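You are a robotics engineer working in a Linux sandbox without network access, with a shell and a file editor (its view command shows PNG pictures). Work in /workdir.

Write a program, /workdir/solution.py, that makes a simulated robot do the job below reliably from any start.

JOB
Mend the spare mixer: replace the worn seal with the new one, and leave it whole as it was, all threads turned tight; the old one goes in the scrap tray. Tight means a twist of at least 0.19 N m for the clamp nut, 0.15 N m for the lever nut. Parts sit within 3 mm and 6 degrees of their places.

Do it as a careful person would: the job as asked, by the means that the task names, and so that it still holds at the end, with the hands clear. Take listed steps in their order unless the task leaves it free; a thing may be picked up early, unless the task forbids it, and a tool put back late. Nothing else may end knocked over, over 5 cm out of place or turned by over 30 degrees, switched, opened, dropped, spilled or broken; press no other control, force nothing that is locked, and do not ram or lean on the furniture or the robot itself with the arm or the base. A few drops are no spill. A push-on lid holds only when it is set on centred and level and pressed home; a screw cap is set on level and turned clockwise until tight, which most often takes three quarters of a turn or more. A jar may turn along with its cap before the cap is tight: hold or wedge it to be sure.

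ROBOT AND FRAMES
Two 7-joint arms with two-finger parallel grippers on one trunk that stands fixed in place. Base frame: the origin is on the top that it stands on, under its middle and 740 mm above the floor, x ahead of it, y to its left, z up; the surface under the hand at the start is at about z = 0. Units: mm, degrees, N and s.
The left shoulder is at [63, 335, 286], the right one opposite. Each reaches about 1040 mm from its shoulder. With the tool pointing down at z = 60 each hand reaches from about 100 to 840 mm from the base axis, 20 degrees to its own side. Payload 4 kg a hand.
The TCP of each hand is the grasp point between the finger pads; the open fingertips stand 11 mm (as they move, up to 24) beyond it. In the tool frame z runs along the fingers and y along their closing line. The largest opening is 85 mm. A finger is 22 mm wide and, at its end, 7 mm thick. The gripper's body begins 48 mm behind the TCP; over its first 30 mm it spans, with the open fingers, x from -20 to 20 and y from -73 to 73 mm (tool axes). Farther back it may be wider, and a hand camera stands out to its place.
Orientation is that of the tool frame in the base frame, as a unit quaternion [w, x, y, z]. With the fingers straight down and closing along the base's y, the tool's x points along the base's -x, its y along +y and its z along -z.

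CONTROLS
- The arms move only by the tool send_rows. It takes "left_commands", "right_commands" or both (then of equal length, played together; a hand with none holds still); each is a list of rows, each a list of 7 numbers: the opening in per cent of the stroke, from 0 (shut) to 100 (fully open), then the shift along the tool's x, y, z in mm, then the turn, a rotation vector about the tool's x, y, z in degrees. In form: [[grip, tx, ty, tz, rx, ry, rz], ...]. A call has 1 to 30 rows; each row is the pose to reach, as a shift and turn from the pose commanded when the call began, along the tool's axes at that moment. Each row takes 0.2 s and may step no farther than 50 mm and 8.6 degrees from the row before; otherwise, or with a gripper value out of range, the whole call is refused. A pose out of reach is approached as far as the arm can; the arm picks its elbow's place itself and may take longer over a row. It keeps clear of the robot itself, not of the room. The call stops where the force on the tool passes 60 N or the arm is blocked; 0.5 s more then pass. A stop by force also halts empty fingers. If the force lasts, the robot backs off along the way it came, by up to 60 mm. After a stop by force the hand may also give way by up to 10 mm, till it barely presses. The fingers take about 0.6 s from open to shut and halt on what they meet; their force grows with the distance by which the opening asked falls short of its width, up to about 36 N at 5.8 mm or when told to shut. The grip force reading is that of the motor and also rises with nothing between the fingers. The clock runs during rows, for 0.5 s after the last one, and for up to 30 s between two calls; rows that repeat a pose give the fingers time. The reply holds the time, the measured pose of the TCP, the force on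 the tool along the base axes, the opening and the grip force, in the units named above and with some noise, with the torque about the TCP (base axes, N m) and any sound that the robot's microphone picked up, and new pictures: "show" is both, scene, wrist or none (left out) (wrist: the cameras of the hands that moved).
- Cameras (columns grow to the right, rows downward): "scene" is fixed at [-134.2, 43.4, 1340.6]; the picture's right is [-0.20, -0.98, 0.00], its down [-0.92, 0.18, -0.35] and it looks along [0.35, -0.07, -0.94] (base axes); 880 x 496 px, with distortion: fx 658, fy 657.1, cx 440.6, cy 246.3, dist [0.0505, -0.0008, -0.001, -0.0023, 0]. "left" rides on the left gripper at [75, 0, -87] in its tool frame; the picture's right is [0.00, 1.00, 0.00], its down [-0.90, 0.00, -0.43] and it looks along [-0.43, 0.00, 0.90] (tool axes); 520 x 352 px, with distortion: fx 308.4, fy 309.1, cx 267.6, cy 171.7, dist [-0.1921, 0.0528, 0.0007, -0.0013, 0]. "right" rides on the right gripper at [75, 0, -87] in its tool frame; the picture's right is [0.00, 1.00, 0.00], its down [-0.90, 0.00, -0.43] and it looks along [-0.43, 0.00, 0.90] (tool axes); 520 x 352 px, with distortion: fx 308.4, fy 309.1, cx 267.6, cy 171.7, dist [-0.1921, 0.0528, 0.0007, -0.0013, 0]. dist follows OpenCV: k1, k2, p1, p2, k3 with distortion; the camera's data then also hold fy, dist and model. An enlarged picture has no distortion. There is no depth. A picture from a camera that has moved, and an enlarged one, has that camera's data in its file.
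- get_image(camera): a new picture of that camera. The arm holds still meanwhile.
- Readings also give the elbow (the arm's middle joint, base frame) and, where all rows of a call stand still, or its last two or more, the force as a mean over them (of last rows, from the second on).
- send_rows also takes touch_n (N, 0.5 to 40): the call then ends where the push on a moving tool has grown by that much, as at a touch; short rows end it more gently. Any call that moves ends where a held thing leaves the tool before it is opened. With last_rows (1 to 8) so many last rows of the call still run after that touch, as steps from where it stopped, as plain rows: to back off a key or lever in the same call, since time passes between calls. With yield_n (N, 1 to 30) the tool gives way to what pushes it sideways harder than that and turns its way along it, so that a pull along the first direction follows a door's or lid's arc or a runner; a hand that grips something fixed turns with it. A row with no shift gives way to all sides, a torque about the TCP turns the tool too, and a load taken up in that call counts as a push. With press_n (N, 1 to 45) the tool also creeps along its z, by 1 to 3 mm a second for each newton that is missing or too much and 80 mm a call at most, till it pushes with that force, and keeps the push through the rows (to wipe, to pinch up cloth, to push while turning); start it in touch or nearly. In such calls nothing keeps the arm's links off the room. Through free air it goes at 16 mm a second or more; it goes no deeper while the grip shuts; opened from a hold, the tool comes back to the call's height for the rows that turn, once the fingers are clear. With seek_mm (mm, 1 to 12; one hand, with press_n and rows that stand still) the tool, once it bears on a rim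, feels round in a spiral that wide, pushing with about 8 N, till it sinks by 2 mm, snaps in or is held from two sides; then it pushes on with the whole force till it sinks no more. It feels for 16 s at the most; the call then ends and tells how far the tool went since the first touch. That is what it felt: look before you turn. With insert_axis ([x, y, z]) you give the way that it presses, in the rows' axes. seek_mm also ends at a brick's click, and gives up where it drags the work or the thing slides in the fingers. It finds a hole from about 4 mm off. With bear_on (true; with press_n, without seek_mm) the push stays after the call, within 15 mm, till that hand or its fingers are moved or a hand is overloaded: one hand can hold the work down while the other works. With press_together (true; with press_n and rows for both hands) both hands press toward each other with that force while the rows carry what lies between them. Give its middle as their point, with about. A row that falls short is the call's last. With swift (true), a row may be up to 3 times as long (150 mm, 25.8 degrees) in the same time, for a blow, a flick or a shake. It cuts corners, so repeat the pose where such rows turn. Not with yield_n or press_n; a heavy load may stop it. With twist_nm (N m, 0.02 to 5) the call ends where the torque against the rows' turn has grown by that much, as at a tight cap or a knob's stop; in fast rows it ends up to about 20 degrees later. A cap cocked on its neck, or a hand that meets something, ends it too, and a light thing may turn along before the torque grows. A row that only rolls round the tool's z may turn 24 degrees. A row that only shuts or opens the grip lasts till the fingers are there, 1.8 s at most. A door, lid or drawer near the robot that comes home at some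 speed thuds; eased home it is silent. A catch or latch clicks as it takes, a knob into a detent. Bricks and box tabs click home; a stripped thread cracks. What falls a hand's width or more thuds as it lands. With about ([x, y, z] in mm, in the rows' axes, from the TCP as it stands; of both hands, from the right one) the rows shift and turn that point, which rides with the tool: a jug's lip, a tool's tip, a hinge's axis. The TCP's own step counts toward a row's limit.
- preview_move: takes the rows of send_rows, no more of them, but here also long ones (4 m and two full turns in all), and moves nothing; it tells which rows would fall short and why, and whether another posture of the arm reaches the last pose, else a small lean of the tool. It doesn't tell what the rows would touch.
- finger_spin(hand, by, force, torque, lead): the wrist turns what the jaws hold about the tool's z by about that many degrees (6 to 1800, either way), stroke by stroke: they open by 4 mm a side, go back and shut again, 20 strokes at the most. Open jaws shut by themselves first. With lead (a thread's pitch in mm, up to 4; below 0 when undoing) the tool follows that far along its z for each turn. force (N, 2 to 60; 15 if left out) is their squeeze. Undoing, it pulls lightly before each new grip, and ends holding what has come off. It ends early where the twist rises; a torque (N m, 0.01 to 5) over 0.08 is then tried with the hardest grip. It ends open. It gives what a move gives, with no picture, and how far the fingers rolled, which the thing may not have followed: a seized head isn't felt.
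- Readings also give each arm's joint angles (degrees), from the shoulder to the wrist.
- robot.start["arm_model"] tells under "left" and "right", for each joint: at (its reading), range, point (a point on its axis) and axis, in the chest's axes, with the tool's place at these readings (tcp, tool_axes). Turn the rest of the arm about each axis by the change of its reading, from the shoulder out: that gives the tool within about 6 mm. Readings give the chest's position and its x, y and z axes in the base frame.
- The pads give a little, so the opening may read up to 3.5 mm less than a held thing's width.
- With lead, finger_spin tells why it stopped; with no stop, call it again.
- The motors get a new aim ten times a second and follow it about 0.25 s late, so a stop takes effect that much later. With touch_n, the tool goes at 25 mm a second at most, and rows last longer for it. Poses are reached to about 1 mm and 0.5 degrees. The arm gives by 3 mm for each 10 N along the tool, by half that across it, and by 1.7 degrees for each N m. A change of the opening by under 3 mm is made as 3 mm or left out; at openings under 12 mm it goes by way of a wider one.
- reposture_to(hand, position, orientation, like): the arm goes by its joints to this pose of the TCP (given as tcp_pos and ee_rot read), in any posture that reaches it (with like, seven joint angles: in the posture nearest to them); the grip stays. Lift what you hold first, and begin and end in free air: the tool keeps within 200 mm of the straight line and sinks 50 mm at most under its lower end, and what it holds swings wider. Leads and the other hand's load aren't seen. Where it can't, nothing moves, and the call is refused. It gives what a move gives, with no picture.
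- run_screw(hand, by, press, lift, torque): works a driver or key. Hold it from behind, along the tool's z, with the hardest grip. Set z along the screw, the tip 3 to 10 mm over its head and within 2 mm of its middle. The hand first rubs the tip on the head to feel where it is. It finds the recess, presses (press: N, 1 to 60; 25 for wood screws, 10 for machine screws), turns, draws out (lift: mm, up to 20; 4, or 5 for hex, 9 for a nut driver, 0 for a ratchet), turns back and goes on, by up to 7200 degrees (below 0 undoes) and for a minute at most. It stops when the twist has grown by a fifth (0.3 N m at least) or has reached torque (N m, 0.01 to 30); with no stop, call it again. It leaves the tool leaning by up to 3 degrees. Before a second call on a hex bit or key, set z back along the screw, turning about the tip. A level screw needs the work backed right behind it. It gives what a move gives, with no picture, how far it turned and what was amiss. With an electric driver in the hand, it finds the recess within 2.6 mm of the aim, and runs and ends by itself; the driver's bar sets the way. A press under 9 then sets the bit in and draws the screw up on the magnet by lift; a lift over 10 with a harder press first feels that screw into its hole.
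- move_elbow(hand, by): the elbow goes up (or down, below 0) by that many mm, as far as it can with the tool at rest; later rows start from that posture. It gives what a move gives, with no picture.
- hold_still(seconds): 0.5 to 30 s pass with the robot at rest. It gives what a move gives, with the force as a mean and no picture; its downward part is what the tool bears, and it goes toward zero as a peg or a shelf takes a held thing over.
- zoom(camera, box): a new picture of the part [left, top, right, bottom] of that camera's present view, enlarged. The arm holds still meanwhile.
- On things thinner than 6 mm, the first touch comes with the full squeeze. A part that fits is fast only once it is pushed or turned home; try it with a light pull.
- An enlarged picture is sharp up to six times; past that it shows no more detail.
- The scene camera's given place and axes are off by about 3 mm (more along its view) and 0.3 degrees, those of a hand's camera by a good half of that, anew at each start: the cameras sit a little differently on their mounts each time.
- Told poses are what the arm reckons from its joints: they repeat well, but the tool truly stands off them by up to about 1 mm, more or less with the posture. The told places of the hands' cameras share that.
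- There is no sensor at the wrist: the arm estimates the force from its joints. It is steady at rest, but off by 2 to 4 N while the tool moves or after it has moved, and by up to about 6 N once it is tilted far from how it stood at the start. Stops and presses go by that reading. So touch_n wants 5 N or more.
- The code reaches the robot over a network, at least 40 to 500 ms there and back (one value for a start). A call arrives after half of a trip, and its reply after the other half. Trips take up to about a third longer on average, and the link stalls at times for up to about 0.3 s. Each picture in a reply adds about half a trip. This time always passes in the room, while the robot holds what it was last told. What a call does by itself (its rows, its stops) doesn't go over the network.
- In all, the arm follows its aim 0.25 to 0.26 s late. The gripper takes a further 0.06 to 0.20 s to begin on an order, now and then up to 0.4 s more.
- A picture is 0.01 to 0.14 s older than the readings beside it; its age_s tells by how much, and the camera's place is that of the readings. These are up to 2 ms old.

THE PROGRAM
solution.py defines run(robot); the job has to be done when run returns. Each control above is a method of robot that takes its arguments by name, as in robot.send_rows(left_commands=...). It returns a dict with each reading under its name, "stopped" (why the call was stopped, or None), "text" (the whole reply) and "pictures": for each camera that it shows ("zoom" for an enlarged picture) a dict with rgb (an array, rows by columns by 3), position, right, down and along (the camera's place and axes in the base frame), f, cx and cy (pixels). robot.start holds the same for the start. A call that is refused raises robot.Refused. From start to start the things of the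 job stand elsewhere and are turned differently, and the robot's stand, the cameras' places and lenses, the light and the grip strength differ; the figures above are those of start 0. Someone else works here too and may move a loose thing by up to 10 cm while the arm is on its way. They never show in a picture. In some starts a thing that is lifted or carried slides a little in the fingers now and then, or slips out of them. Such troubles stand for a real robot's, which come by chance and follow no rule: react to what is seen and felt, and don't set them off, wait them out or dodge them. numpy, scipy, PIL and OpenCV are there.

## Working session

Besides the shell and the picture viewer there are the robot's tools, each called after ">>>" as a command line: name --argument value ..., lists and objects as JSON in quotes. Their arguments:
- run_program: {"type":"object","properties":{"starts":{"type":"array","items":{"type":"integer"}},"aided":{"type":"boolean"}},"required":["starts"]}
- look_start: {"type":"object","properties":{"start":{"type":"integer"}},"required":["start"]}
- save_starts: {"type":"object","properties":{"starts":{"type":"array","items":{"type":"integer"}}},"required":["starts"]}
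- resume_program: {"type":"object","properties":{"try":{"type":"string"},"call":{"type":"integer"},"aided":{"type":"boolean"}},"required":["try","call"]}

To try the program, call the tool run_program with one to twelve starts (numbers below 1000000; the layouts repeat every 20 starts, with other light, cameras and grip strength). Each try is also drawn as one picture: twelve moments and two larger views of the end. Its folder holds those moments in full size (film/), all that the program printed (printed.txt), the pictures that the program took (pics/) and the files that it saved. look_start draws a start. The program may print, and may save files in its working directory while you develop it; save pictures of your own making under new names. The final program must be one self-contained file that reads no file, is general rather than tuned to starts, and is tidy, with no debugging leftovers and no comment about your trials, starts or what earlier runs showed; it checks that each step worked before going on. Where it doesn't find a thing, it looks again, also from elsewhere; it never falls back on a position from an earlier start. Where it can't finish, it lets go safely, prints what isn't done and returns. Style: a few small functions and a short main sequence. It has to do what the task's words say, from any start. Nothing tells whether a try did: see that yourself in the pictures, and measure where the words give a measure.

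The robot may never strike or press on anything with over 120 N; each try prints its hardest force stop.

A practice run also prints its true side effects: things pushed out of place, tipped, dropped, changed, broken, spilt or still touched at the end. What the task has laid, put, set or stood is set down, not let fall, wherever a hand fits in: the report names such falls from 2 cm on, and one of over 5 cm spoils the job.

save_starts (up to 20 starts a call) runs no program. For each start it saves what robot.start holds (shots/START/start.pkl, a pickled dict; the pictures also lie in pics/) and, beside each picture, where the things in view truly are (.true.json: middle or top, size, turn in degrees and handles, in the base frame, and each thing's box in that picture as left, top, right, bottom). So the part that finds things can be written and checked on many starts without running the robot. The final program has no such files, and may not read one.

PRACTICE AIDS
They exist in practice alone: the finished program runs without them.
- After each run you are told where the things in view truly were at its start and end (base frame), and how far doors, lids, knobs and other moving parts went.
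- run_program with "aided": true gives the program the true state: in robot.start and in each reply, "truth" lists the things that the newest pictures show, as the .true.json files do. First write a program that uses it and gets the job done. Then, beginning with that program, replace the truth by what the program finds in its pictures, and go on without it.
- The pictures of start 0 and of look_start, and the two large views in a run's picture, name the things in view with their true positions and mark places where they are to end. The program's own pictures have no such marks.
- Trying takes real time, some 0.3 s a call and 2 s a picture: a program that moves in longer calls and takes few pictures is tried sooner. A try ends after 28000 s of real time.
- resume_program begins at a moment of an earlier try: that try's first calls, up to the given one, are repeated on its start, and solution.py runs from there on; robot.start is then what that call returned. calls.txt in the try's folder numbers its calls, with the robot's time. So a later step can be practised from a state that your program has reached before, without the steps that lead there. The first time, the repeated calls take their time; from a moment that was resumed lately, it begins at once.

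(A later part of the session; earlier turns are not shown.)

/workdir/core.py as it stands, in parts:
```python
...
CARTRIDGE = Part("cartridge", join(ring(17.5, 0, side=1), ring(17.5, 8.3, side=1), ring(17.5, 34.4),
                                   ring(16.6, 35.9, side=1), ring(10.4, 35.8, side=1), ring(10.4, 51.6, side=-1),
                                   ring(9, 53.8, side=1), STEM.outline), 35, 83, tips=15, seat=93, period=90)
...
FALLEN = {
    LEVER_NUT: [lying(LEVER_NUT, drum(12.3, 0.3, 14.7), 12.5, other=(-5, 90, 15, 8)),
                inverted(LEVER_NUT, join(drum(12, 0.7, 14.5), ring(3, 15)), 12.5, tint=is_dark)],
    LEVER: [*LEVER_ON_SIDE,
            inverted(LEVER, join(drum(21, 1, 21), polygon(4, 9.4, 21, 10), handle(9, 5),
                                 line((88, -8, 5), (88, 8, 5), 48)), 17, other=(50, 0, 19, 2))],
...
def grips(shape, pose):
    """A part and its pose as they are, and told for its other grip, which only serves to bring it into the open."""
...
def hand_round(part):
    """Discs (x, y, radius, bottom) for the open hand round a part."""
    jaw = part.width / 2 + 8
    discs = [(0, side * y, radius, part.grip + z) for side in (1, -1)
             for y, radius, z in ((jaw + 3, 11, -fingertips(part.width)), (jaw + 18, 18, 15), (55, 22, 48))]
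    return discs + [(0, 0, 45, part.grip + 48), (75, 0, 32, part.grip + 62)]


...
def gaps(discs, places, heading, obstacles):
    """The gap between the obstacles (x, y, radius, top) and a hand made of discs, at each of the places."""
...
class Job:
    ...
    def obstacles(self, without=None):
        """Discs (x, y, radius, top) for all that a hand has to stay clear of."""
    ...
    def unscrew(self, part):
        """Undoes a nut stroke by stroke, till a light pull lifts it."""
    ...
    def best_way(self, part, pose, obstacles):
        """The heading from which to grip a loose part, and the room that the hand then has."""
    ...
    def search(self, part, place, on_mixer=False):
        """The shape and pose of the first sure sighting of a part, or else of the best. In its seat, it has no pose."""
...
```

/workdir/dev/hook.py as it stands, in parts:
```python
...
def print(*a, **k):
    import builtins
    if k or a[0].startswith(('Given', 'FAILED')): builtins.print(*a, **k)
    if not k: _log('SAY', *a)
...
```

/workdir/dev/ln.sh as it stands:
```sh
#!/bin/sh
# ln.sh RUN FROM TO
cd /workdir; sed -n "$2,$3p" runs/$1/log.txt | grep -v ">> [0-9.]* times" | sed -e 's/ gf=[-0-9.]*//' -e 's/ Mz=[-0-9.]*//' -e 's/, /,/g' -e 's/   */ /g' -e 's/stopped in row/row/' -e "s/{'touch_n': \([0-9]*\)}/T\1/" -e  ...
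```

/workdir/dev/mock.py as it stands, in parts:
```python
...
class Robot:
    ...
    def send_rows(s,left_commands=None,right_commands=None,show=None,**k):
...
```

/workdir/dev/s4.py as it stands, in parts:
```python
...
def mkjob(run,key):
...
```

```bash
cd /workdir; W=150 dev/ln.sh 030_start247 220 300 | grep -vE "travel l|^== (back_off|pick|park)|sight_on_mixer"; echo; grep -h "FIND.*sight_on_mixer" runs/02[5789]*/log.txt runs/030*/log.txt | awk '{getline b; print $0 "|" b}' | python3 -c "
import sys,re
out=[]
for l in sys.stdin:
    a,b=l.split('|')
    def P(s):
        g=re.search(r'mixer ([a-z ]+) \[([^\]]*)\] \[([^\]]*)\] err=\[([^\]]*)\]',s);return g[1],float(g[2].split(',')[0]),[float(v) for v in g[3].split()],[float(v) for v in g[4].split()]
    try: n,s,p,e=P(a);n,s2,p2,e2=P(b)
    except Exception: continue
    true=max(map(abs,e2))<12
    if s2>0.5 or true: out.append((n,s,s2,true,p2[4:],e2))
for o in sorted(out): print(o)
"
```

```text
SAY cartridge: it slipped out of the fingers
[171] release l p=[454.6,59.9,152.6] F=[-0.8,-2.5,0.6] w=54.7 
[172] back_off l p=[454.3,60.1,161.1] F=[1.0,-1.1,0.0] w=54.7 
== recover cartridge call=172
== sight_on_table cartridge call=176
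 FIND 180 sight_on_table cartridge [0.25,0.25,0.23] [464.8 76.6 2.4 -11.2 -0.2 -1.6] err=[-42.2 30.6 25.9] -36.2 tilt=90.0 1.8s
 FIND 180 sight_on_table cartridge/1 [0.7,0.7,0.7] [489.5 38.1 2.1 24.7 -2.9 0.5] err=[-17.5 -7.9 25.6] 179.7 tilt=90.0 11.5s
== erect cartridge call=180
 FIND 182 spot cartridge/1 [0.64,0.64,0.64] [489.9 39.7 0. 25.3 0. 0. ] err=[-17.1 -6.3 23.5] -179.7 tilt=90.0 3.6s
 FIND 183 spot cartridge/1 [0.62,0.62,0.62] [489.1 39.6 0. 24.3 0. 0. ] err=[-17.9 -6.4 23.5] 179.3 tilt=90.0 1.0s
[185] pick l p=[488.9,40.0,118.1] F=[-1.6,-1.3,0.8] w=49.0 
[186] pick l T7 p=[488.7,38.8,74.5] F=[-0.3,-0.9,0.1] w=49.0 
 FIND 187 pick cartridge/1 [0.49,0.49,0.34] [491.5 39.3 0. 24.5 0. 0. ] err=[-15.5 -6.7 23.5] 179.5 tilt=90.0 1.2s
[188] reach_down l p=[491.2,39.6,74.7] F=[-0.5,-1.1,-0.5] w=49.0 
[189] reach_down l p=[491.3,39.5,64.8] F=[-0.1,-1.3,-0.5] w=49.0 
[190] reach_down l T7 p=[490.5,39.0,46.4] F=[-0.7,-1.1,1.7] w=49.8 STOP row 6 touch
[191] reach_down l T7 p=[491.2,39.0,46.7] F=[-1.6,-2.8,1.2] w=49.0 STOP row 3 touch
SAY cartridge: the fingers do not get down round the cartridge
[192] back_off l p=[491.5,40.1,160.7] F=[0.5,-2.1,-1.7] w=49.0 
== recover cartridge call=192
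== sight_on_table cartridge call=196
 FIND 200 sight_on_table cartridge [0.24,0.23,0.22] [467. 77.3 5.9 8.1 2.7 0.5] err=[-40. 31.3 29.4] -16.9 tilt=90.0 2.0s
 FIND 200 sight_on_table cartridge/1 [0.71,0.71,0.71] [490.8 38.9 3.4 24.4 -1.3 -0.6] err=[-16.2 -7.1 26.9] 179.4 tilt=90.0 9.0s
== erect cartridge call=200
 FIND 202 spot cartridge/1 [0.63,0.63,0.63] [490.2 40. 0. 24.9 0. 0. ] err=[-16.8 -6. 23.5] 179.9 tilt=90.0 3.0s
 FIND 203 spot cartridge/1 [0.61,0.61,0.61] [489.1 39.6 0. 24.5 0. 0. ] err=[-17.9 -6.4 23.5] 179.5 tilt=90.0 1.1s
[205] pick l p=[489.1,39.8,118.4] F=[-0.9,-0.6,0.4] w=49.0 
[206] pick l T7 p=[488.4,39.7,74.7] F=[-0.6,-0.1,0.6] w=49.0 
 FIND 207 pick cartridge/1 [0.52,0.52,0.34] [491.6 39.5 0. 24.5 0. 0. ] err=[-15.4 -6.5 23.5] 179.5 tilt=90.0 0.8s
[208] reach_down l p=[491.4,40.3,75.4] F=[-1.2,-0.2,0.8] w=49.0 
[209] reach_down l p=[491.1,40.0,65.1] F=[-1.2,-0.7,0.7] w=49.0 
[210] reach_down l T7 p=[491.1,40.5,46.8] F=[-0.6,-1.4,2.4] w=49.0 STOP row 6 touch
[211] reach_down l T7 p=[492.0,39.3,46.6] F=[-0.8,-2.3,1.6] w=49.0 STOP row 3 touch
SAY cartridge: the fingers do not get down round the cartridge
[212] back_off l p=[491.8,40.5,160.3] F=[-0.4,-0.7,-0.6] w=49.0 
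== recover cartridge call=212
== sight_on_table cartridge call=216
 FIND 220 sight_on_table cartridge [0.22,0.22,0.2] [467.4 77.6 2.4 8.5 2.8 0.5] err=[-39.6 31.6 25.9] -16.5 tilt=90.0 1.9s
 FIND 220 sight_on_table cartridge/1 [0.73,0.73,0.4] [491.3 38.2 2.8 24.3 -2.8 -2.1] err=[-15.7 -7.8 26.3] 179.3 tilt=90.0 10.6s
== erect cartridge call=220
 FIND 222 spot cartridge/1 [0.63,0.63,0.63] [490.1 40.1 0. 24.8 0. 0. ] err=[-16.9 -5.9 23.5] 179.8 tilt=90.0 3.9s
 FIND 223 spot cartridge/1 [0.62,0.62,0.62] [489.2 39.6 0. 24.5 0. 0. ] err=[-17.8 -6.4 23.5] 179.5 tilt=90.0 1.0s

('cartridge', 0.26, 0.8, False, [0.2, 19.0], [-12.7, -0.2, 5.0])
('clamp nut', 0.75, 0.74, True, [-0.7, -0.5], [0.4, 1.0, 1.4])
('clamp nut', 0.76, 0.75, True, [-0.5, -0.2], [0.9, -1.1, 1.1])
('cover', 0.28, 0.8, True, [-12.9, 6.1], [-2.3, -8.4, 2.1])
('cover', 0.28, 0.84, True, [1.9, 15.5], [-9.2, 2.4, 2.6])
('cover', 0.32, 0.82, False, [-24.1, 18.0], [-9.8, -14.6, 6.0])
('cover', 0.71, 0.75, True, [0.6, -0.9], [0.2, 1.6, 2.3])
('cover', 0.72, 0.75, True, [-2.1, 2.3], [-3.1, -3.3, 1.9])
('lever', 0.49, 0.84, True, [-3.4, -6.3], [1.1, 1.0, 5.0])
('lever', 0.79, 0.79, True, [-3.5, -0.8], [2.0, -1.3, 1.2])
('lever nut', 0.24, 0.66, False, [2.7, 31.5], [-38.2, -136.0, 168.8])
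('lever nut', 0.27, 0.54, False, [-24.6, 22.0], [-101.1, -83.8, 165.5])
('lever nut', 0.3, 0.54, False, [-27.7, 29.4], [16.3, -97.6, 166.0])
('lever nut', 0.33, 0.55, False, [-1.6, 21.2], [55.8, -129.5, 165.7])
('lever nut', 0.34, 0.61, False, [-21.8, 26.7], [152.8, -109.4, 170.0])
('lever nut', 0.94, 0.95, True, [1.3, 0.5], [-1.7, 0.7, 0.3])
('lever nut', 0.96, 0.95, True, [0.8, 0.0], [-0.0, -1.3, 1.0])
('lever nut', 0.96, 0.97, True, [1.1, -0.0], [-0.1, -0.5, 0.2])
('thrust ring', 0.46, 0.51, False, [16.6, -1.8], [-86.4, -185.1, 120.0])
('thrust ring', 0.47, 0.51, False, [12.8, -2.8], [-38.1, -73.6, 102.1])
('worn seal', 0.53, 0.52, False, [7.4, -12.6], [-64.8, -232.6, 80.5])
('worn seal', 0.55, 0.52, False, [3.7, -4.4], [-146.2, 45.6, 84.5])
('worn seal', 0.56, 0.53, False, [12.8, -14.9], [-32.5, -41.2, 52.5])
('worn seal', 0.57, 0.54, False, [4.7, -14.5], [-82.5, -103.4, 80.5])
('worn seal', 0.57, 0.55, True, [12.8, 2.4], [-0.5, 1.1, -1.5])
('worn seal', 0.64, 0.57, False, [7.3, 7.6], [-33.8, -41.5, 52.5])
```

```bash
cd /workdir/dev; ls ../runs/030_start247/state | tail -12; cat > s10.py <<'E'
from s4 import *
import os
for f in sorted(glob.glob('/workdir/runs/030_start247/state/*recover cartridge.pkl'))[:3]:
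    job=mkjob('030_start247',os.path.basename(f)[:-4])
    pose=np.array([490,39,0,24.7,0,0.])
    for s,p in grips(FALLEN[CARTRIDGE][0],pose):
        print(f[-30:],s.width,job.best_way(s,p,job.obstacles()))
        h=job.best_way(s,p,job.obstacles())[0]
        ob=job.obstacles()
        for d in hand_round(s):
            g=[gaps([d],p[None,:3],h,o[None])[0] for o in ob];i=np.argmin(g)
            if g[i]<3: print('   ',np.array(d),round(g[i]),ob[i])
E
python3 s10.py; cd ..;  W=150 dev/ln.sh 030_start243 516 790 | grep -E "^(==|SAY| CHANGES)|close_on|reach_down|pick|spot" | grep -v "== back" | head -70
```

```text
058 recover lever nut.pkl
082 move lever park.pkl
098 move cover park.pkl
114 move clamp nut park.pkl
144 move thrust ring park.pkl
160 move cartridge park.pkl
172 recover cartridge.pkl
192 recover cartridge.pkl
212 recover cartridge.pkl
232 recover cartridge.pkl
252 recover cartridge.pkl
272 move worn seal scrap.pkl
tate/172 recover cartridge.pkl 35 (np.float64(-155.3), np.float64(-9.122009583585307))
    [  0.  -28.5  11.    7.5] -9 [476.1  58.3   5.   26. ]
tate/172 recover cartridge.pkl 36 (np.float64(-65.30000000000001), np.float64(-17.386730369069443))
    [  0.  -44.   18.   67.1] -17 [420.3  10.   25.   74. ]
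tate/192 recover cartridge.pkl 35 (np.float64(-155.3), np.float64(-14.530908687988834))
    [ 0.  28.5 11.   7.5] -15 [502.8  14.3   5.   46.7]
    [ 0.  43.5 18.  45.7] -7 [502.8  14.3   5.   46.7]
    [  0.  -28.5  11.    7.5] -14 [480.2  64.4   5.   46.7]
    [  0.  -43.5  18.   45.7] -7 [480.2  64.4   5.   46.7]
tate/192 recover cartridge.pkl 36 (np.float64(-65.30000000000001), np.float64(-17.386730369069443))
    [  0.  -44.   18.   67.1] -17 [420.3  10.   25.   74. ]
tate/212 recover cartridge.pkl 35 (np.float64(-155.3), np.float64(-14.530908687988834))
    [ 0.  28.5 11.   7.5] -15 [502.8  14.3   5.   46.7]
    [ 0.  43.5 18.  45.7] -7 [502.8  14.3   5.   46.7]
    [  0.  -28.5  11.    7.5] -14 [480.2  64.4   5.   46.7]
    [  0.  -43.5  18.   45.7] -7 [480.2  64.5   5.   46.6]
tate/212 recover cartridge.pkl 36 (np.float64(-65.30000000000001), np.float64(-17.386730369069443))
    [  0.  -44.   18.   67.1] -17 [420.3  10.   25.   74. ]
SAY cover: it slipped out of the fingers
== recover cover call=381
== sight_on_mixer cover call=381
== sight_on_table cover call=385
 CHANGES [(270,80),(380,75),(380,145)] true [103.0,-221.0,28.0] tilt 90
== sight_on_table cover call=393
== sight_on_table cover call=397
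== sight_on_table cover call=401
 CHANGES [(285,130),(340,80)] true [103.0,-221.0,28.0] tilt 90
== sight_on_table cover call=409
== sight_on_table cover call=413
 CHANGES [(290,175),(390,110),(310,60),(240,85),(425,185)] true [103.0,-221.0,28.0] tilt 90
== sight_on_table cover call=421
== sight_on_table cover call=427
== sight_on_table cover call=433
 CHANGES [(420,240),(240,80),(380,180),(300,100),(325,190)] true [103.0,-221.0,28.0] tilt 90
== sight_on_table cover call=441
== sight_on_table cover call=445
== sight_on_table cover call=449
 CHANGES [(420,185),(320,185)] true [103.0,-221.0,28.0] tilt 90
== sight_on_table cover call=457
== sight_on_table cover call=461
== sight_on_table cover call=465
== sight_on_table cover call=469
== sight_on_table cover call=473
== sight_on_table cover call=477
== sight_on_table cover call=481
== erect cover call=485
== pick cover call=485
 FIND 487 spot cover/0 [0.4,0.4,0.4] [337.5 84.9 4. 86.6 0. 0. ] err=[234.5 305.9 11. ] -123.4 tilt=90.0 1.6s
 FIND 488 spot cover/0 [0.44,0.43,0.43] [337.3 83.3 4. 87.1 0. 0. ] err=[234.3 304.3 11. ] -122.9 tilt=90.0 0.6s
 FIND 489 spot cover/0 [0.4,0.38,0.25] [337.5 84.9 4. 267.3 0. 0. ] err=[234.5 305.9 11. ] 57.3 tilt=90.0 0.5s
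 FIND 490 spot cover/0 [0.33,0.32,0.3] [319.8 89. 4. -2.3 0. 0. ] err=[216.8 310. 11. ] 147.7 tilt=90.0 0.5s
 FIND 490 spot cover/0 [0.48,0.47,0.45] [342.1 129.9 4. -92.9 0. 0. ] err=[239.1 350.9 11. ] 57.1 tilt=90.0 4.1s
 FIND 491 spot cover/0 [0.48,0.47,0.47] [339.8 133.6 4. -93.1 0. 0. ] err=[236.8 354.6 11. ] 56.9 tilt=90.0 0.4s
[493] pick l p=[339.6,133.6,98.4] F=[-0.2,-0.8,2.3] w=85.1 
 FIND 494 pick cover/0 [0.36,0.34,0.2] [331.9 129.8 4. 266.3 0. 0. ] err=[228.9 350.8 11. ] 56.3 tilt=90.0 0.5s
[495] reach_down l p=[331.9,129.8,98.8] F=[0.1,-0.7,2.4] w=85.1 
[496] reach_down l p=[332.1,129.6,89.0] F=[0.2,-2.5,3.2] w=85.1 
[497] reach_down l T7 p=[332.0,129.9,50.5] F=[-0.6,-1.1,2.9] w=85.1 
[498] close_on l p=[332.1,129.9,50.3] F=[-0.6,-1.3,3.0] w=0.0 
SAY cover: the fingers did not get the cover
== recover cover call=500
== sight_on_mixer cover call=500
== sight_on_table cover call=504
 CHANGES [(270,80),(365,75),(380,145)] true [103.0,-221.0,28.0] tilt 90
== sight_on_table cover call=512
```

```bash
cd /workdir; J=1 W=190 dev/ln.sh 030_start242 147 200 | grep -vE "^== (back_off|pick|park)"
```

```text
 PLAN drop after 3
[117] take_off l p=[328.2,-18.6,169.2] F=[0.6,-1.1,0.3] w=48.3 j=[98,49,82,101,-50,76,-64] STOP INJECTED: the held thing left the tool
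SAY clamp nut: it slipped out of the fingers
[118] release l p=[328.2,-18.6,169.1] F=[0.3,-1.4,0.2] w=62.3 j=[98,49,82,101,-50,76,-64] 
[119] back_off l p=[328.3,-19.1,235.7] F=[1.3,-0.6,0.0] w=62.3 j=[99,44,87,94,-45,84,-68] 
== recover clamp nut call=119
== sight_on_mixer clamp nut call=119
[120] travel l p=[328.4,-19.8,274.5] F=[2.9,-0.3,-1.3] w=85.0 j=[20,27,-49,87,21,75,40] 
[122] travel l p=[329.1,-18.8,274.7] F=[0.0,1.6,-0.3] w=85.0 j=[79,22,39,89,-14,73,-45] 
 FIND 123 sight_on_mixer clamp nut [0.75,0.74,0.73] [329.3 -19. 83.5 177.7 -0.7 -0.3] err=[0.3 1. 1.5] -0.3 tilt=0.0 0.5s
 FIND 123 sight_on_mixer clamp nut [0.74,0.74,0.74] [329.4 -19. 83.4 -2.4 -0.7 -0.5] err=[0.4 1. 1.4] -0.4 tilt=0.0 6.8s
== take_off clamp nut call=123
[124] travel l p=[330.0,-18.1,210.4] F=[2.5,0.9,-1.2] w=85.0 j=[57,23,7,95,-2,61,3] 
[125] inspect l p=[329.3,-17.9,215.7] F=[0.6,-0.8,-1.4] w=85.0 j=[57,22,7,95,-3,61,3] 
 FIND 126 inspect clamp nut [0.71,0.71,0.7] [328. -16.8 80. 177.6 0. 0. ] err=[-1. 3.2 -2. ] -0.4 tilt=0.0 0.2s
[127] reach_down l p=[329.8,-17.8,216.2] F=[0.2,1.2,-1.4] w=58.4 j=[19,31,-50,94,25,66,46] 
[128] reach_down l p=[329.1,-18.5,173.2] F=[1.8,0.6,0.6] w=58.4 j=[21,34,-47,98,28,60,44] 
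[129] reach_down l T7 p=[329.3,-18.3,136.8] F=[1.1,0.9,0.0] w=58.4 j=[23,37,-44,101,31,55,41] 
[130] unscrew l p=[329.2,-19.4,139.1] F=[-1.5,-2.0,2.5] w=43.0 j=[98,57,87,104,-59,80,-55] 
[131] unscrew l T7 p=[329.2,-19.3,139.1] F=[-0.7,-2.0,-0.5] w=43.0 j=[98,57,87,104,-59,80,-55] STOP row 2 touch
[132] unscrew l p=[328.6,-18.3,137.2] F=[1.2,0.8,-1.1] w=58.4 j=[22,37,-45,101,31,55,41] 
[133] unscrew l p=[320.3,-33.1,137.9] F=[-9.0,-26.2,-0.9] w=43.0 j=[98,56,86,103,-60,80,-55] 
SAY clamp nut: the left arm did not get there: it fell short
[134] release l p=[320.3,-33.3,138.0] F=[1.7,0.8,-0.8] w=57.7 j=[98,56,86,103,-60,80,-55] 
[135] back_off l p=[327.7,-21.6,235.6] F=[0.9,-0.2,-0.2] w=57.7 j=[100,51,94,93,-49,90,-63] 
== take_off clamp nut call=135
[136] travel l p=[332.1,-12.0,211.2] F=[0.2,-0.4,0.1] w=85.0 j=[58,23,8,95,-2,62,3] 
[137] inspect l p=[330.4,-15.4,215.6] F=[-0.2,0.4,-0.6] w=85.0 j=[58,22,8,95,-3,62,4] 
 FIND 138 inspect clamp nut [0.7,0.7,0.69] [327.9 -16.8 80.1 177.6 0. 0. ] err=[-1.1 3.2 -1.9] -0.4 tilt=0.0 0.3s
[139] reach_down l p=[331.2,-15.0,215.6] F=[0.2,1.1,-0.7] w=58.4 j=[20,31,-48,94,25,66,47] 
[140] reach_down l p=[330.8,-16.9,173.0] F=[1.1,-0.4,-1.4] w=58.4 j=[22,34,-46,98,28,60,44] 
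[141] reach_down l T7 p=[329.3,-18.2,136.2] F=[1.2,-0.8,0.1] w=58.4 j=[23,36,-43,101,31,55,41] 
[142] unscrew l p=[328.9,-20.3,137.9] F=[-1.0,-4.2,0.2] w=43.0 j=[98,58,87,103,-59,81,-55] 
[143] unscrew l T7 p=[328.9,-20.3,137.9] F=[1.0,-2.6,-0.4] w=43.0 j=[98,58,87,103,-59,80,-55] STOP row 2 touch
[144] unscrew l p=[328.6,-16.4,137.1] F=[2.5,-0.5,-0.1] w=58.4 j=[23,37,-44,101,31,55,41] 
[145] unscrew l p=[295.9,-32.8,137.7] F=[0.1,-1.3,-1.2] w=0.0 j=[100,54,83,104,-57,80,-51] STOP row 9 (left hand): the held thing left the tool; the commanded pose is now the 
SAY clamp nut: the left arm did not get there: row 9 (left hand): the held thing left the tool; the commanded pose is now the measured one
[146] release l p=[295.8,-33.0,137.9] F=[-1.2,-0.9,-0.2] w=14.0 j=[100,54,83,104,-57,80,-51] 
[147] back_off l p=[296.4,-32.9,236.1] F=[0.2,-0.4,0.1] w=14.0 j=[105,47,91,96,-47,87,-58] 
== take_off clamp nut call=147
[148] travel l p=[329.5,-18.0,211.3] F=[1.2,0.0,-0.3] w=84.7 j=[58,23,9,96,-4,61,5] 
[149] inspect l p=[329.2,-18.5,215.9] F=[2.6,1.1,-0.1] w=84.7 j=[59,22,9,95,-4,61,4] 
 FIND 150 inspect clamp nut [0.71,0.71,0.71] [328.3 -16.7 80. 180.4 0. 0. ] err=[-0.7 3.3 -2. ] 0.4 tilt=0.0 0.9s
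[151] reach_down l p=[330.1,-19.3,216.0] F=[0.8,0.3,-0.7] w=58.1 j=[24,29,-42,94,21,65,47] 
[152] reach_down l p=[329.3,-18.1,172.7] F=[-0.7,1.0,0.6] w=58.1 j=[25,32,-40,98,23,58,45] 
[153] reach_down l T7 p=[328.7,-19.0,136.7] F=[1.1,0.1,0.6] w=58.1 j=[26,35,-38,101,26,53,43] 
[154] unscrew l p=[329.0,-19.8,137.8] F=[2.5,-4.1,-1.0] w=43.0 j=[96,49,76,104,-51,70,-64] 
[155] unscrew l T7 p=[328.9,-18.4,145.3] F=[-0.1,-0.3,-3.2] w=43.0 j=[96,48,76,103,-50,71,-65] 
```

```bash
cd /workdir; sed -n 165,173p runs/030_start242/log.txt | cut -c1-330 | tail -5; ls runs/030_start242; grep -n -E "^ *(130|132|133|145)\b" runs/030_start242/calls.txt | cut -c1-400; python3 - <<'E'
import glob,re,numpy as np
out=[]
for f in sorted(glob.glob('runs/02[3-9]*/log.txt')+glob.glob('runs/030*/log.txt')):
    ax=None;worst=(0,);j3=0
    for m in open(f):
        g=re.search(r'CAL left \[([^\]]*)\]',m)
        if g: ax=np.array(g[1].split(),float)
        g=re.search(r'\[(\d+)\] t=\S+ (unscrew|screw_on) (\w) .*p=(\[[^\]]*\]) F=(\[[^\]]*\]).*j=(\[[^\]]*\])',m)
        if g and ax is not None and g[3]=='l':
            p,F,j=map(eval,g.group(4,5,6));d=np.hypot(*(p[:2]-ax))
            worst=max(worst,(round(d,1),g[1],g[2],round(np.hypot(*F[:2])),j));j3=max(j3,abs(j[2]))
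    if len(worst)>1: out.append((worst,f[5:17],ax.round(),j3))
for o in sorted(out,key=lambda o:-o[0][0])[:12]: print(o)
print(len(out),sorted(o[3] for o in out)[-15:])
E
```

```text
[131] t=310.0 unscrew l {'touch_n': 7} p=[329.2, -19.3, 139.1] F=[-0.7, -2.0, -0.5] Mz=-0.04 w=43.0 gf=39.0 j=[98, 57, 87, 104, -59, 80, -55] STOP stopped in row 2 (left hand): the force on the tool changed by as much as was asked; the c
[132] t=313.7 unscrew l  p=[328.6, -18.3, 137.2] F=[1.2, 0.8, -1.1] Mz=0.01 w=58.4 gf=0.0 j=[22, 37, -45, 101, 31, 55, 41] 
[133] t=318.0 unscrew l  p=[320.3, -33.1, 137.9] F=[-9.0, -26.2, -0.9] Mz=-0.13 w=43.0 gf=37.7 j=[98, 56, 86, 103, -60, 80, -55] 
SAY clamp nut: the left arm did not get there: it fell short
== back_off clamp nut t=318.0 call=133
calls.txt
film
film.png
log.txt
pics
printed.txt
rec
solution.py
state
130:130 308.8 s send_rows
132:132 313.7 s send_rows
133:133 318.0 s send_rows
145:145 344.8 s send_rows
((np.float64(36.0), '145', 'unscrew', 1, [100, 54, 83, 104, -57, 80, -51]), '030_start242', array([329., -19.]), 96)
((np.float64(35.4), '184', 'unscrew', 1, [38, 44, -48, 88, -144, -59, 20]), '027_start211', array([ 277., -119.]), 117)
((np.float64(16.8), '155', 'unscrew', 1, [77, 34, 20, 88, -15, 56, 29]), '025_start160', array([ 278., -120.]), 82)
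((np.float64(4.7), '422', 'screw_on', 1, [62, 50, 8, 48, -5, 81, 123]), '029_start239', array([ 378., -218.]), 68)
((np.float64(4.2), '262', 'screw_on', 1, [76, 36, 20, 90, -14, 56, 103]), '026_start203', array([ 279., -119.]), 81)
((np.float64(3.9), '104', 'unscrew', 6, [105, 51, 84, 109, -55, 73, -64]), '028_start221', array([280., -19.]), 94)
((np.float64(3.9), '407', 'screw_on', 3, [83, 52, 59, 79, -45, 73, -56]), '029_start235', array([ 379., -119.]), 77)
((np.float64(3.7), '261', 'screw_on', 2, [25, 44, -52, 92, 39, 63, 57]), '028_start226', array([330., -71.]), 87)
((np.float64(3.6), '383', 'screw_on', 1, [88, 56, 78, 74, -54, 89, -83]), '026_start205', array([ 378., -120.]), 82)
((np.float64(3.6), '394', 'screw_on', 2, [36, 47, -36, 75, 27, 66, 70]), '030_start245', array([ 379., -121.]), 80)
((np.float64(3.5), '263', 'screw_on', 6, [52, 36, -18, 89, 12, 55, 80]), '026_start204', array([ 279., -119.]), 84)
((np.float64(3.5), '112', 'unscrew', 6, [97, 54, 84, 103, -56, 77, -59]), '028_start222', array([328., -21.]), 97)
62 [92, 92, 92, 93, 93, 93, 93, 93, 93, 93, 94, 95, 96, 97, 117]
```

```bash
cd /workdir; for a in "027_start211 184" "025_start160 155"; do set -- $a; n=$(grep -n "^\[$2\]" runs/$1/log.txt | cut -d: -f1); J=1 W=170 dev/ln.sh $1 $((n-7)) $((n+3)); echo; done; grep -c "unscrew.*touch_n.*STOP" runs/02[3-9]*/log.txt runs/030*/log.txt | grep -v ":0"
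```

```text
== take_off clamp nut call=177
[178] travel l p=[277.1,-119.4,210.4] F=[-0.5,0.0,0.8] w=85.2 j=[27,56,-83,82,-123,-88,133] 
[179] inspect l p=[277.0,-119.1,216.6] F=[-0.5,-0.6,0.1] w=85.2 j=[27,56,-83,82,-124,-89,135] 
 FIND 180 inspect clamp nut [0.71,0.71,0.71] [ 276.1 -117.5 79.8 173.4 0. 0. ] err=[-2.9 2.5 -2.2] 0.4 tilt=0.0 1.1s
[181] reach_down l p=[276.0,-118.1,215.6] F=[0.2,-0.5,0.9] w=58.4 j=[32,78,-116,82,-98,-117,175] 
[182] reach_down l p=[277.0,-119.4,172.5] F=[-0.4,-0.4,1.6] w=58.4 j=[30,79,-109,86,-99,-110,175] 
[183] reach_down l T7 p=[277.8,-119.3,137.0] F=[0.3,-1.6,1.5] w=58.4 j=[28,80,-104,88,-99,-104,175] 
[184] unscrew l p=[258.1,-149.2,141.6] F=[0.3,-0.9,0.8] w=0.0 j=[38,44,-48,88,-144,-59,20] STOP row 9 (left hand): the held thing left the tool; the commanded pose is now
SAY clamp nut: the left arm did not get there: row 9 (left hand): the held thing left the tool; the commanded pose is now the measured one
== back_off clamp nut call=184
[185] release l p=[258.0,-149.1,141.7] F=[1.1,-0.6,0.8] w=14.0 j=[41,46,-47,84,-144,-64,20] 

[148] reach_down l T7 p=[278.1,-120.4,136.0] F=[0.6,1.0,0.6] w=58.3 j=[33,48,-55,88,42,66,85] 
[149] unscrew l p=[277.8,-120.1,138.5] F=[0.3,2.7,0.8] w=43.2 j=[103,56,77,92,-56,78,-15] 
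[150] unscrew l p=[278.9,-120.5,137.3] F=[0.1,0.2,0.5] w=58.8 j=[33,48,-56,88,43,66,85] 
[151] unscrew l p=[277.8,-120.1,139.2] F=[-0.2,3.8,1.3] w=43.2 j=[103,56,77,92,-56,78,-15] 
[152] unscrew l p=[277.9,-120.5,139.0] F=[-0.3,0.8,0.6] w=58.8 j=[33,48,-56,88,43,66,85] 
[153] unscrew l p=[278.9,-120.2,139.7] F=[2.5,1.0,3.0] w=43.2 j=[103,55,77,91,-55,78,-15] 
[154] unscrew l p=[278.6,-120.4,139.3] F=[-0.8,0.2,0.7] w=58.3 j=[33,48,-56,88,42,66,85] 
[155] unscrew l p=[276.4,-136.8,155.8] F=[0.6,-1.2,3.1] w=0.0 j=[77,34,20,88,-15,56,29] STOP row 6 (left hand): the held thing left the tool; the commanded pose is now th
SAY clamp nut: the left arm did not get there: row 6 (left hand): the held thing left the tool; the commanded pose is now the measured one
== back_off clamp nut call=155
[156] release l p=[276.2,-136.2,154.9] F=[0.3,0.0,0.4] w=13.9 j=[77,36,20,85,-13,60,28] 

runs/025_start169/log.txt:2
runs/027_start210/log.txt:1
runs/030_start241/log.txt:1
runs/030_start242/log.txt:2
runs/030_start245/log.txt:1
runs/030_start247/log.txt:1
runs/030_start249/log.txt:1
```

```bash
cd /workdir; grep ">>" runs/030_start242/log.txt | grep -v -E "times|heard" | cut -c1-250 | head -12; cat > solution.py <<'E'
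def run(robot):
    def show(tag, r):
        print(tag, r['time_s'], r['left_tcp_pos'], r['left_ee_rot'], r['left_ft_force'], r['left_moment'], r['left_opening'], r['left_joint angles'], r['left_elbow'], r['stopped'])
        print('   ', [l for l in r['text'].split('\n') if not l.startswith(('left_', 'right_', 'chest', 'time_s'))])
    show('start', robot.start)
    rows = [[0] * 7] + [[0, 0, 0, -0.1 * k, 0, 0, -22.5 * k] for k in range(1, 9)]
    print(robot.preview_move(left_commands=rows)['text'])
    for i in range(3):
        show('turn', robot.send_rows(left_commands=rows, show='none'))
        show('back', robot.send_rows(left_commands=[[68] + [0] * 6] + [[68, 0, 0, 0.1 * k, 0, 0, 22.5 * k] for k in range(1, 9)], show='none'))
E
```

```text
   >> left joints allow a turn about the tool's z of: [180.0, -200.0]
   >> taken
   >> right joints allow a turn about the tool's z of: [240.0, -240.0]
   >> left joints allow a turn about the tool's z of: [230.0, -240.0]
   >> the left tool went since the first touch: [-2.6, 1.4, -5.9]
   >> fingers rolled: 0.0
   >> strokes: 2
   >> stopped: the twist at the wrist rose to the torque asked for
   >> fingers rolled: 2.0
   >> strokes: 2
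   >> stopped: the twist at the wrist rose to the torque asked for
```

>>> resume_program --try "030_start242" --call 132

```text
start 242: the program ran to its end; ended at 335 s after 7 calls; force stops 0; side effects: none; picture: runs/031_start242/film.png
truly, at the start (base frame, mm): new seal middle [217.0, 153.0, 22.0], turned -83.0 degrees; mixer lever middle [296.0, -20.0, 162.0], turned -90.0 degrees; chrome cover middle [329.0, -20.0, 111.0], turned -90.0 degrees; lever nut middle [329.0, -20.0, 174.0], turned -90.0 degrees; scrap tray top [393.0, 211.0, 4.0], turned -68.0 degrees; scrap tray middle [393.0, 211.0, 13.0], turned -68.0 degrees; seal stand middle [217.0, 153.0, 9.0], turned 97.0 degrees; spare mixer leaflet middle [585.0, 7.0, 133.0], turned -89.0 degrees; glass lid middle [359.0, -190.0, 7.0], turned -90.0 degrees; yellow plum jar middle [339.0, -280.0, 35.0], turned -90.0 degrees; glass lid middle [269.0, -195.0, 7.0], turned -90.0 degrees; cherry jar middle [249.0, -285.0, 35.0], turned -90.0 degrees; glass lid middle [429.0, -280.0, 7.0], turned -90.0 degrees
truly, at the end (base frame, mm): new seal middle [217.0, 153.0, 22.0], turned -83.0 degrees; mixer cartridge middle [297.0, 81.0, 20.0], turned 149.0 degrees; mixer lever middle [427.0, 329.0, 15.0], turned -91.0 degrees; clamp nut middle [300.0, 83.0, 22.0], turned -123.0 degrees; chrome cover middle [302.0, 164.0, 35.0], turned -55.0 degrees; lever nut middle [380.0, 88.0, 8.0], turned 138.0 degrees; worn seal middle [329.0, -20.0, 90.0], turned -87.0 degrees; scrap tray top [393.0, 211.0, 4.0], turned -68.0 degrees; spare mixer leaflet middle [585.0, 7.0, 133.0], turned -89.0 degrees; glass lid middle [359.0, -190.0, 7.0], turned -90.0 degrees; glass lid middle [269.0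, -195.0, 7.0], turned -90.0 degrees; seal stand middle [217.0, 153.0, 9.0], turned 97.0 degrees; scrap tray middle [393.0, 211.0, 13.0], turned -68.0 degrees; yellow plum jar middle [339.0, -280.0, 35.0], turned -90.0 degrees; glass lid middle [429.0, -280.0, 7.0], turned -90.0 degrees; cherry jar middle [249.0, -285.0, 35.0], turned -90.0 degrees
start 313.7 [328.8, -18.1, 136.9] [0.001, -0.477, 0.879, 0.0] [1.2, 0.8, -1.1] [-0.09, 0.04, 0.01] 58.4 [22.7, 37.3, -45.6, 101.2, 31.9, 55.2, 41.6] [294.9, 239.9, 623.0] None
    ["left joints allow a turn about the tool's z of: [160.0, -300.0]"]
every row is in reach
turn 317.6 [361.9, -8.8, 141.9] [0.017, 0.881, 0.472, 0.035] [2.1, 0.8, -1.1] [-0.18, -0.08, 0.06] 0.0 [96.7, 56.8, 86.9, 104.0, -58.1, 75.4, -52.9] [29.9, -23.9, 510.9] stopped in row 9 (left hand): the held thing left the tool; the commanded pose is now the measured one
    ["left joints allow a turn about the tool's z of: [340.0, -130.0]", 'stopped in row 9 (left hand): the held thing left the tool; the commanded pose is now the measured one']
back 321.5 [362.0, -10.3, 142.1] [0.035, -0.47, 0.882, -0.02] [0.7, -0.3, 1.3] [-0.08, 0.06, -0.07] 58.4 [20.9, 36.7, -45.7, 101.2, 36.7, 54.7, 41.5] [294.2, 248.0, 625.9] None
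    ["left joints allow a turn about the tool's z of: [160.0, -310.0]"]
turn 324.8 [361.7, -10.1, 142.4] [0.019, 0.88, 0.473, 0.035] [0.6, -0.2, 2.4] [-0.08, -0.08, -0.07] 0.0 [96.8, 56.4, 86.7, 104.0, -58.0, 75.1, -53.3] [29.1, -23.2, 513.1] None
    ["left joints allow a turn about the tool's z of: [340.0, -130.0]"]
back 328.5 [361.3, -9.8, 142.3] [0.035, -0.469, 0.882, -0.018] [0.3, -0.6, -1.5] [0.09, -0.02, 0.04] 57.7 [20.9, 36.9, -46.0, 101.1, 36.9, 55.1, 41.4] [295.1, 247.8, 625.0] None
    ["left joints allow a turn about the tool's z of: [160.0, -310.0]"]
turn 332.0 [361.2, -9.9, 142.8] [0.018, 0.881, 0.472, 0.034] [1.1, -1.1, -1.7] [0.11, 0.0, 0.03] 0.0 [96.8, 56.4, 86.6, 103.9, -57.9, 75.2, -53.2] [30.0, -22.9, 514.1] None
    ["left joints allow a turn about the tool's z of: [340.0, -130.0]"]
back 335.3 [362.1, -9.5, 141.9] [0.036, -0.468, 0.883, -0.019] [0.6, 0.1, -0.7] [-0.17, 0.0, 0.01] 57.7 [20.9, 36.8, -45.7, 101.1, 36.9, 54.9, 41.6] [295.1, 247.9, 624.8] None
    ["left joints allow a turn about the tool's z of: [160.0, -310.0]"]
```

```bash
cd /workdir; n=$(grep -n "^\[155\]" runs/025_start160/log.txt | cut -d: -f1); W=150 dev/ln.sh 025_start160 $((n-28)) $((n-6)) | grep -E "^(==|SAY| FIND)|unscrew|STOP"; echo; n=$(grep -n "^\[184\]" runs/027_start211/log.txt | cut -d: -f1); W=150 dev/ln.sh 027_start211 $((n-24)) $((n-6))| grep -E "^(==|SAY| FIND)|unscrew|STOP"; echo;  n=$(grep -n "recover clamp nut" runs/030_start249/log.txt | head -1| cut -d: -f1); W=150 dev/ln.sh 030_start249 $((n-22)) $((n+24))| grep -E "^(==|SAY| FIND)|unscrew|STOP"
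```

```text
== park clamp nut call=135
[136] travel l p=[277.6,-119.6,249.0] F=[1.4,0.4,0.8] w=48.4 STOP INJECTED: the held thing left the tool
SAY clamp nut: it slipped out of the fingers
== back_off clamp nut call=136
== recover clamp nut call=138
== identify_on_mixer clamp nut call=138
 FIND 142 identify_on_mixer clamp nut [0.71,0.7,0.7] [ 278.4 -119.9 84.9 176.6 -0.2 -0.1] err=[-0.6 0.1 2.9] -0.4 tilt=0.0 0.5s
 FIND 142 identify_on_mixer clamp nut [0.7,0.7,0.7] [ 281. -123.5 85.1 -3.4 -3.5 -2.5] err=[ 2. -3.5 3.1] -0.4 tilt=0.0 6.7s
== take_off clamp nut call=142
 FIND 145 inspect clamp nut [0.71,0.71,0.71] [ 277.3 -117.5 79.9 176.6 0. 0. ] err=[-1.7 2.5 -2.1] -0.4 tilt=0.0 0.3s
[149] unscrew l p=[277.8,-120.1,138.5] F=[0.3,2.7,0.8] w=43.2 

[167] unscrew l p=[276.0,-118.9,140.6] F=[0.7,-0.8,0.3] w=57.6 
[168] unscrew l p=[277.2,-119.8,141.8] F=[2.0,-4.1,1.2] w=43.2 
[169] unscrew l T7 p=[276.6,-119.0,149.2] F=[-0.3,0.3,-0.8] w=43.2 
[171] take_off l p=[277.3,-119.3,169.8] F=[-0.3,-0.2,0.3] w=48.8 STOP INJECTED: the held thing left the tool
SAY clamp nut: it slipped out of the fingers
== back_off clamp nut call=171
== recover clamp nut call=173
== identify_on_mixer clamp nut call=173
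 FIND 177 identify_on_mixer clamp nut [0.72,0.71,0.71] [ 277.4 -119.4 83.8 174.2 -0.1 -0.3] err=[-1.6 0.6 1.8] 1.2 tilt=0.0 1.1s
 FIND 177 identify_on_mixer clamp nut [0.72,0.72,0.72] [ 277.4 -119.4 83.9 -7. -0.2 -0.4] err=[-1.6 0.6 1.9] -0.0 tilt=0.0 17.6s
== take_off clamp nut call=177

[122] unscrew l p=[379.9,-120.6,137.4] F=[-0.4,1.7,0.1] w=58.3 
[123] unscrew l p=[379.5,-119.0,137.7] F=[-1.9,5.2,-1.8] w=43.2 
[124] unscrew l p=[379.8,-120.5,138.2] F=[1.0,-0.3,0.5] w=58.3 
[125] unscrew l p=[379.4,-118.8,138.9] F=[-1.5,5.2,0.4] w=43.2 
[126] unscrew l p=[380.2,-120.7,138.1] F=[1.0,-0.3,-0.2] w=58.3 
[127] unscrew l p=[379.3,-119.2,139.1] F=[-1.7,4.5,-2.2] w=43.2 
[128] unscrew l p=[380.2,-120.4,139.6] F=[0.9,0.3,-0.4] w=58.3 
[129] unscrew l p=[379.4,-119.2,139.7] F=[-1.8,5.4,-3.2] w=43.2 
[130] unscrew l p=[379.9,-120.4,140.0] F=[0.4,0.5,-0.4] w=58.3 
[131] unscrew l p=[379.2,-119.9,140.7] F=[-0.2,3.8,-2.3] w=43.2 
[132] unscrew l p=[379.7,-120.7,141.3] F=[2.2,-0.1,0.9] w=58.3 
[133] unscrew l p=[379.3,-119.6,141.1] F=[-0.8,3.9,-1.8] w=43.2 
[134] unscrew l T7 p=[379.1,-120.8,148.9] F=[0.5,1.2,-2.6] w=43.2 
== park clamp nut call=136
[137] travel l p=[379.9,-120.7,248.8] F=[0.5,-0.8,0.0] w=48.4 STOP INJECTED: the held thing left the tool
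SAY clamp nut: it slipped out of the fingers
== back_off clamp nut call=137
== recover clamp nut call=139
== sight_on_mixer clamp nut call=139
 FIND 143 sight_on_mixer clamp nut [0.76,0.76,0.75] [ 379.7 -121. 83.1 181.8 -0.4 -0.1] err=[ 0.7 -1. 1.1] 0.8 tilt=0.0 1.1s
 FIND 143 sight_on_mixer clamp nut [0.75,0.75,0.75] [ 379.9 -121.1 83.1 1.8 -0.5 -0.2] err=[ 0.9 -1.1 1.1] 0.8 tilt=0.0 11.2s
== take_off clamp nut call=143
 FIND 146 inspect clamp nut [0.72,0.72,0.72] [ 377.9 -118.7 79.6 180.8 0. 0. ] err=[-1.1 1.3 -2.4] -0.2 tilt=0.0 0.3s
[150] unscrew l p=[379.4,-119.0,137.9] F=[-1.5,7.9,-0.3] w=43.2 
[151] unscrew l T7 p=[380.0,-120.7,140.4] F=[0.6,3.3,1.3] w=43.2 STOP row 2 touch
[152] unscrew l p=[380.3,-120.1,135.3] F=[-0.1,0.6,-0.1] w=58.3 
[153] unscrew l p=[379.7,-121.8,137.5] F=[-0.1,1.2,0.5] w=43.2 
[154] unscrew l T7 p=[379.4,-120.2,143.8] F=[0.8,0.1,-2.6] w=43.2 
== park clamp nut call=156
```

```bash
cd /workdir; cat > solution.py <<'E'
def run(robot):
    def show(tag, r):
        t = next((t for t in r.get('truth') or [] if t['name'] == 'clamp nut' and 'centre' in t), {})
        print(tag, r['left_tcp_pos'], r['left_ft_force'], r['left_moment'], r['left_opening'], (r['stopped'] or '')[:50], t.get('centre'), t.get('yaw'), t.get('tilt'))
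    show('shut', robot.send_rows(left_commands=[[0] * 7], show='wrist'))
    for i in range(10):
        show(i, robot.send_rows(left_commands=[[0, 0, 0, -0.09, 0, 0, -20]], show='wrist'))
E
```

```text
(no output)
```

>>> resume_program --try "030_start242" --call 132 --aided true

```text
start 242: the program ran to its end; ended at 330 s after 11 calls; force stops 0; side effects: mixer nut is still touched; picture: runs/032_start242/film.png
truly, at the start (base frame, mm): new seal middle [217.0, 153.0, 22.0], turned -83.0 degrees; mixer lever middle [296.0, -20.0, 162.0], turned -90.0 degrees; chrome cover middle [329.0, -20.0, 111.0], turned -90.0 degrees; lever nut middle [329.0, -20.0, 174.0], turned -90.0 degrees; scrap tray top [393.0, 211.0, 4.0], turned -68.0 degrees; scrap tray middle [393.0, 211.0, 13.0], turned -68.0 degrees; seal stand middle [217.0, 153.0, 9.0], turned 97.0 degrees; spare mixer leaflet middle [585.0, 7.0, 133.0], turned -89.0 degrees; glass lid middle [359.0, -190.0, 7.0], turned -90.0 degrees; yellow plum jar middle [339.0, -280.0, 35.0], turned -90.0 degrees; glass lid middle [269.0, -195.0, 7.0], turned -90.0 degrees; cherry jar middle [249.0, -285.0, 35.0], turned -90.0 degrees; glass lid middle [429.0, -280.0, 7.0], turned -90.0 degrees
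truly, at the end (base frame, mm): new seal middle [217.0, 153.0, 22.0], turned -83.0 degrees; mixer cartridge middle [329.0, -19.0, 135.0], turned -87.0 degrees; thrust ring middle [329.0, -19.0, 133.0], turned -86.0 degrees; mixer lever middle [427.0, 329.0, 15.0], turned -91.0 degrees; clamp nut middle [329.0, -20.0, 114.0], turned 85.0 degrees; chrome cover middle [311.0, 107.0, 35.0], turned -77.0 degrees; lever nut middle [380.0, 88.0, 8.0], turned 138.0 degrees; scrap tray top [393.0, 211.0, 4.0], turned -68.0 degrees; glass lid middle [359.0, -190.0, 7.0], turned -90.0 degrees; glass lid middle [269.0, -195.0, 7.0], turned -90.0 degrees; yellow plum jar middle [339.0, -280.0, 35.0], turned -90.0 degrees; cherry jar middle [249.0, -285.0, 35.0], turned -90.0 degrees; seal stand middle [217.0, 153.0, 9.0], turned 97.0 degrees; spare mixer leaflet middle [585.0, 7.0, 133.0], turned -89.0 degrees; glass lid middle [429.0, -280.0, 7.0], turned -90.0 degrees; scrap tray middle [393.0, 211.0, 13.0], turned -68.0 degrees
shut [329.4, -19.1, 137.8] [3.1, -2.3, 0.5] [0.0, 0.07, 0.0] 43.0  [329.0, -20.0, 114.0] 87.0 0
0 [327.9, -23.1, 137.3] [5.3, -7.0, 0.4] [-0.25, 0.17, -1.52] 47.6  [329.0, -20.0, 114.0] 91.0 0
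1 [329.1, -20.8, 136.9] [3.7, -5.6, -0.9] [-0.21, -0.05, -0.41] 49.7  [329.0, -20.0, 114.0] 91.0 0
2 [328.0, -17.6, 137.3] [1.3, 1.4, 1.0] [-0.26, 0.04, -0.06] 43.0  [329.0, -20.0, 114.0] 87.0 0
3 [325.7, -16.1, 136.8] [-2.6, 5.1, 0.8] [-0.09, -0.19, -1.25] 47.6  [329.0, -20.0, 114.0] 91.0 0
4 [323.9, -17.5, 136.6] [-5.9, 2.5, -0.5] [0.13, -0.12, -0.45] 49.7  [329.0, -20.0, 114.0] 91.0 0
5 [325.9, -19.4, 138.1] [-3.5, -2.8, -1.3] [-0.29, -0.06, 0.0] 43.0  [329.0, -20.0, 114.0] 87.0 0
6 [322.1, -21.1, 137.9] [-7.7, -3.6, 1.2] [0.01, -0.08, -1.26] 46.9  [329.0, -20.0, 114.0] 91.0 0
7 [318.8, -28.4, 138.3] [-12.3, -14.7, 0.6] [-0.32, 0.2, -0.6] 46.9  [329.0, -20.0, 114.0] 91.0 0
8 [317.8, -37.1, 139.3] [-11.7, -30.5, -1.1] [-0.02, 0.07, -0.91] 42.7  [329.0, -20.0, 114.0] 91.0 0
9 [316.9, -52.0, 141.5] [1.2, -1.0, 1.0] [-0.13, -0.06, 0.06] 0.0 stopped in row 1 (left hand): the held thing left  [329.0, -20.0, 114.0] 85.0 0
```

```bash
cd /workdir; cat > solution.py <<'E'
def run(robot):
    def show(tag, r):
        t = next((t for t in r.get('truth') or [] if t['name'] == 'clamp nut' and 'centre' in t), {})
        print(tag, r['left_tcp_pos'], r['left_ft_force'], r['left_moment'], r['left_opening'], (r['stopped'] or '')[:50], t.get('centre'), t.get('yaw'), t.get('tilt'))
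    show('shut', robot.send_rows(left_commands=[[0] * 7], show='wrist'))
    for i in range(7):
        show(i, robot.send_rows(left_commands=[[0, 0, 0, -2, 0, 0, 0]], show='wrist'))
E
```

```text
(no output)
```

>>> resume_program --try "030_start242" --call 132 --aided true

```text
start 242: the program ran to its end; ended at 322 s after 8 calls; force stops 0; side effects: mixer nut is still touched; picture: runs/033_start242/film.png
truly, at the start (base frame, mm): new seal middle [217.0, 153.0, 22.0], turned -83.0 degrees; mixer lever middle [296.0, -20.0, 162.0], turned -90.0 degrees; chrome cover middle [329.0, -20.0, 111.0], turned -90.0 degrees; lever nut middle [329.0, -20.0, 174.0], turned -90.0 degrees; scrap tray top [393.0, 211.0, 4.0], turned -68.0 degrees; scrap tray middle [393.0, 211.0, 13.0], turned -68.0 degrees; seal stand middle [217.0, 153.0, 9.0], turned 97.0 degrees; spare mixer leaflet middle [585.0, 7.0, 133.0], turned -89.0 degrees; glass lid middle [359.0, -190.0, 7.0], turned -90.0 degrees; yellow plum jar middle [339.0, -280.0, 35.0], turned -90.0 degrees; glass lid middle [269.0, -195.0, 7.0], turned -90.0 degrees; cherry jar middle [249.0, -285.0, 35.0], turned -90.0 degrees; glass lid middle [429.0, -280.0, 7.0], turned -90.0 degrees
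truly, at the end (base frame, mm): new seal middle [217.0, 153.0, 22.0], turned -83.0 degrees; mixer cartridge middle [329.0, -19.0, 135.0], turned -87.0 degrees; thrust ring middle [329.0, -19.0, 133.0], turned -86.0 degrees; mixer lever middle [427.0, 329.0, 15.0], turned -91.0 degrees; clamp nut middle [328.0, -19.0, 127.0], turned 87.0 degrees; chrome cover middle [311.0, 107.0, 35.0], turned -77.0 degrees; lever nut middle [380.0, 88.0, 8.0], turned 138.0 degrees; scrap tray top [393.0, 211.0, 4.0], turned -68.0 degrees; glass lid middle [359.0, -190.0, 7.0], turned -90.0 degrees; glass lid middle [269.0, -195.0, 7.0], turned -90.0 degrees; seal stand middle [217.0, 153.0, 9.0], turned 97.0 degrees; spare mixer leaflet middle [585.0, 7.0, 133.0], turned -89.0 degrees; scrap tray middle [393.0, 211.0, 13.0], turned -68.0 degrees; yellow plum jar middle [339.0, -280.0, 35.0], turned -90.0 degrees; cherry jar middle [249.0, -285.0, 35.0], turned -90.0 degrees; glass lid middle [429.0, -280.0, 7.0], turned -90.0 degrees
shut [329.4, -19.1, 137.8] [3.1, -2.3, 0.5] [0.0, 0.07, 0.0] 43.0  [329.0, -20.0, 114.0] 87.0 0
0 [329.4, -19.1, 137.8] [3.6, -3.3, -3.9] [-0.03, 0.0, -0.01] 43.0  [329.0, -20.0, 114.0] 87.0 0
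1 [329.1, -18.1, 140.5] [1.7, 0.6, -3.8] [-0.17, 0.1, -0.05] 43.0  [329.0, -19.0, 117.0] 87.0 0
2 [328.9, -17.7, 142.3] [1.8, 1.2, -3.6] [-0.29, 0.11, -0.08] 43.0  [328.0, -19.0, 119.0] 87.0 0
3 [328.6, -17.8, 145.0] [1.0, 1.7, -3.5] [-0.36, -0.03, -0.09] 43.0  [328.0, -19.0, 121.0] 87.0 0
4 [328.5, -17.9, 146.4] [1.6, 1.1, -3.2] [-0.3, 0.07, -0.13] 43.0  [328.0, -19.0, 123.0] 87.0 0
5 [328.5, -17.5, 148.5] [1.8, -0.2, -3.1] [-0.08, 0.12, -0.18] 43.0  [328.0, -18.0, 125.0] 87.0 0
6 [328.4, -18.0, 151.1] [1.3, 0.1, -2.4] [-0.13, -0.04, -0.14] 43.0  [328.0, -19.0, 127.0] 87.0 0
```

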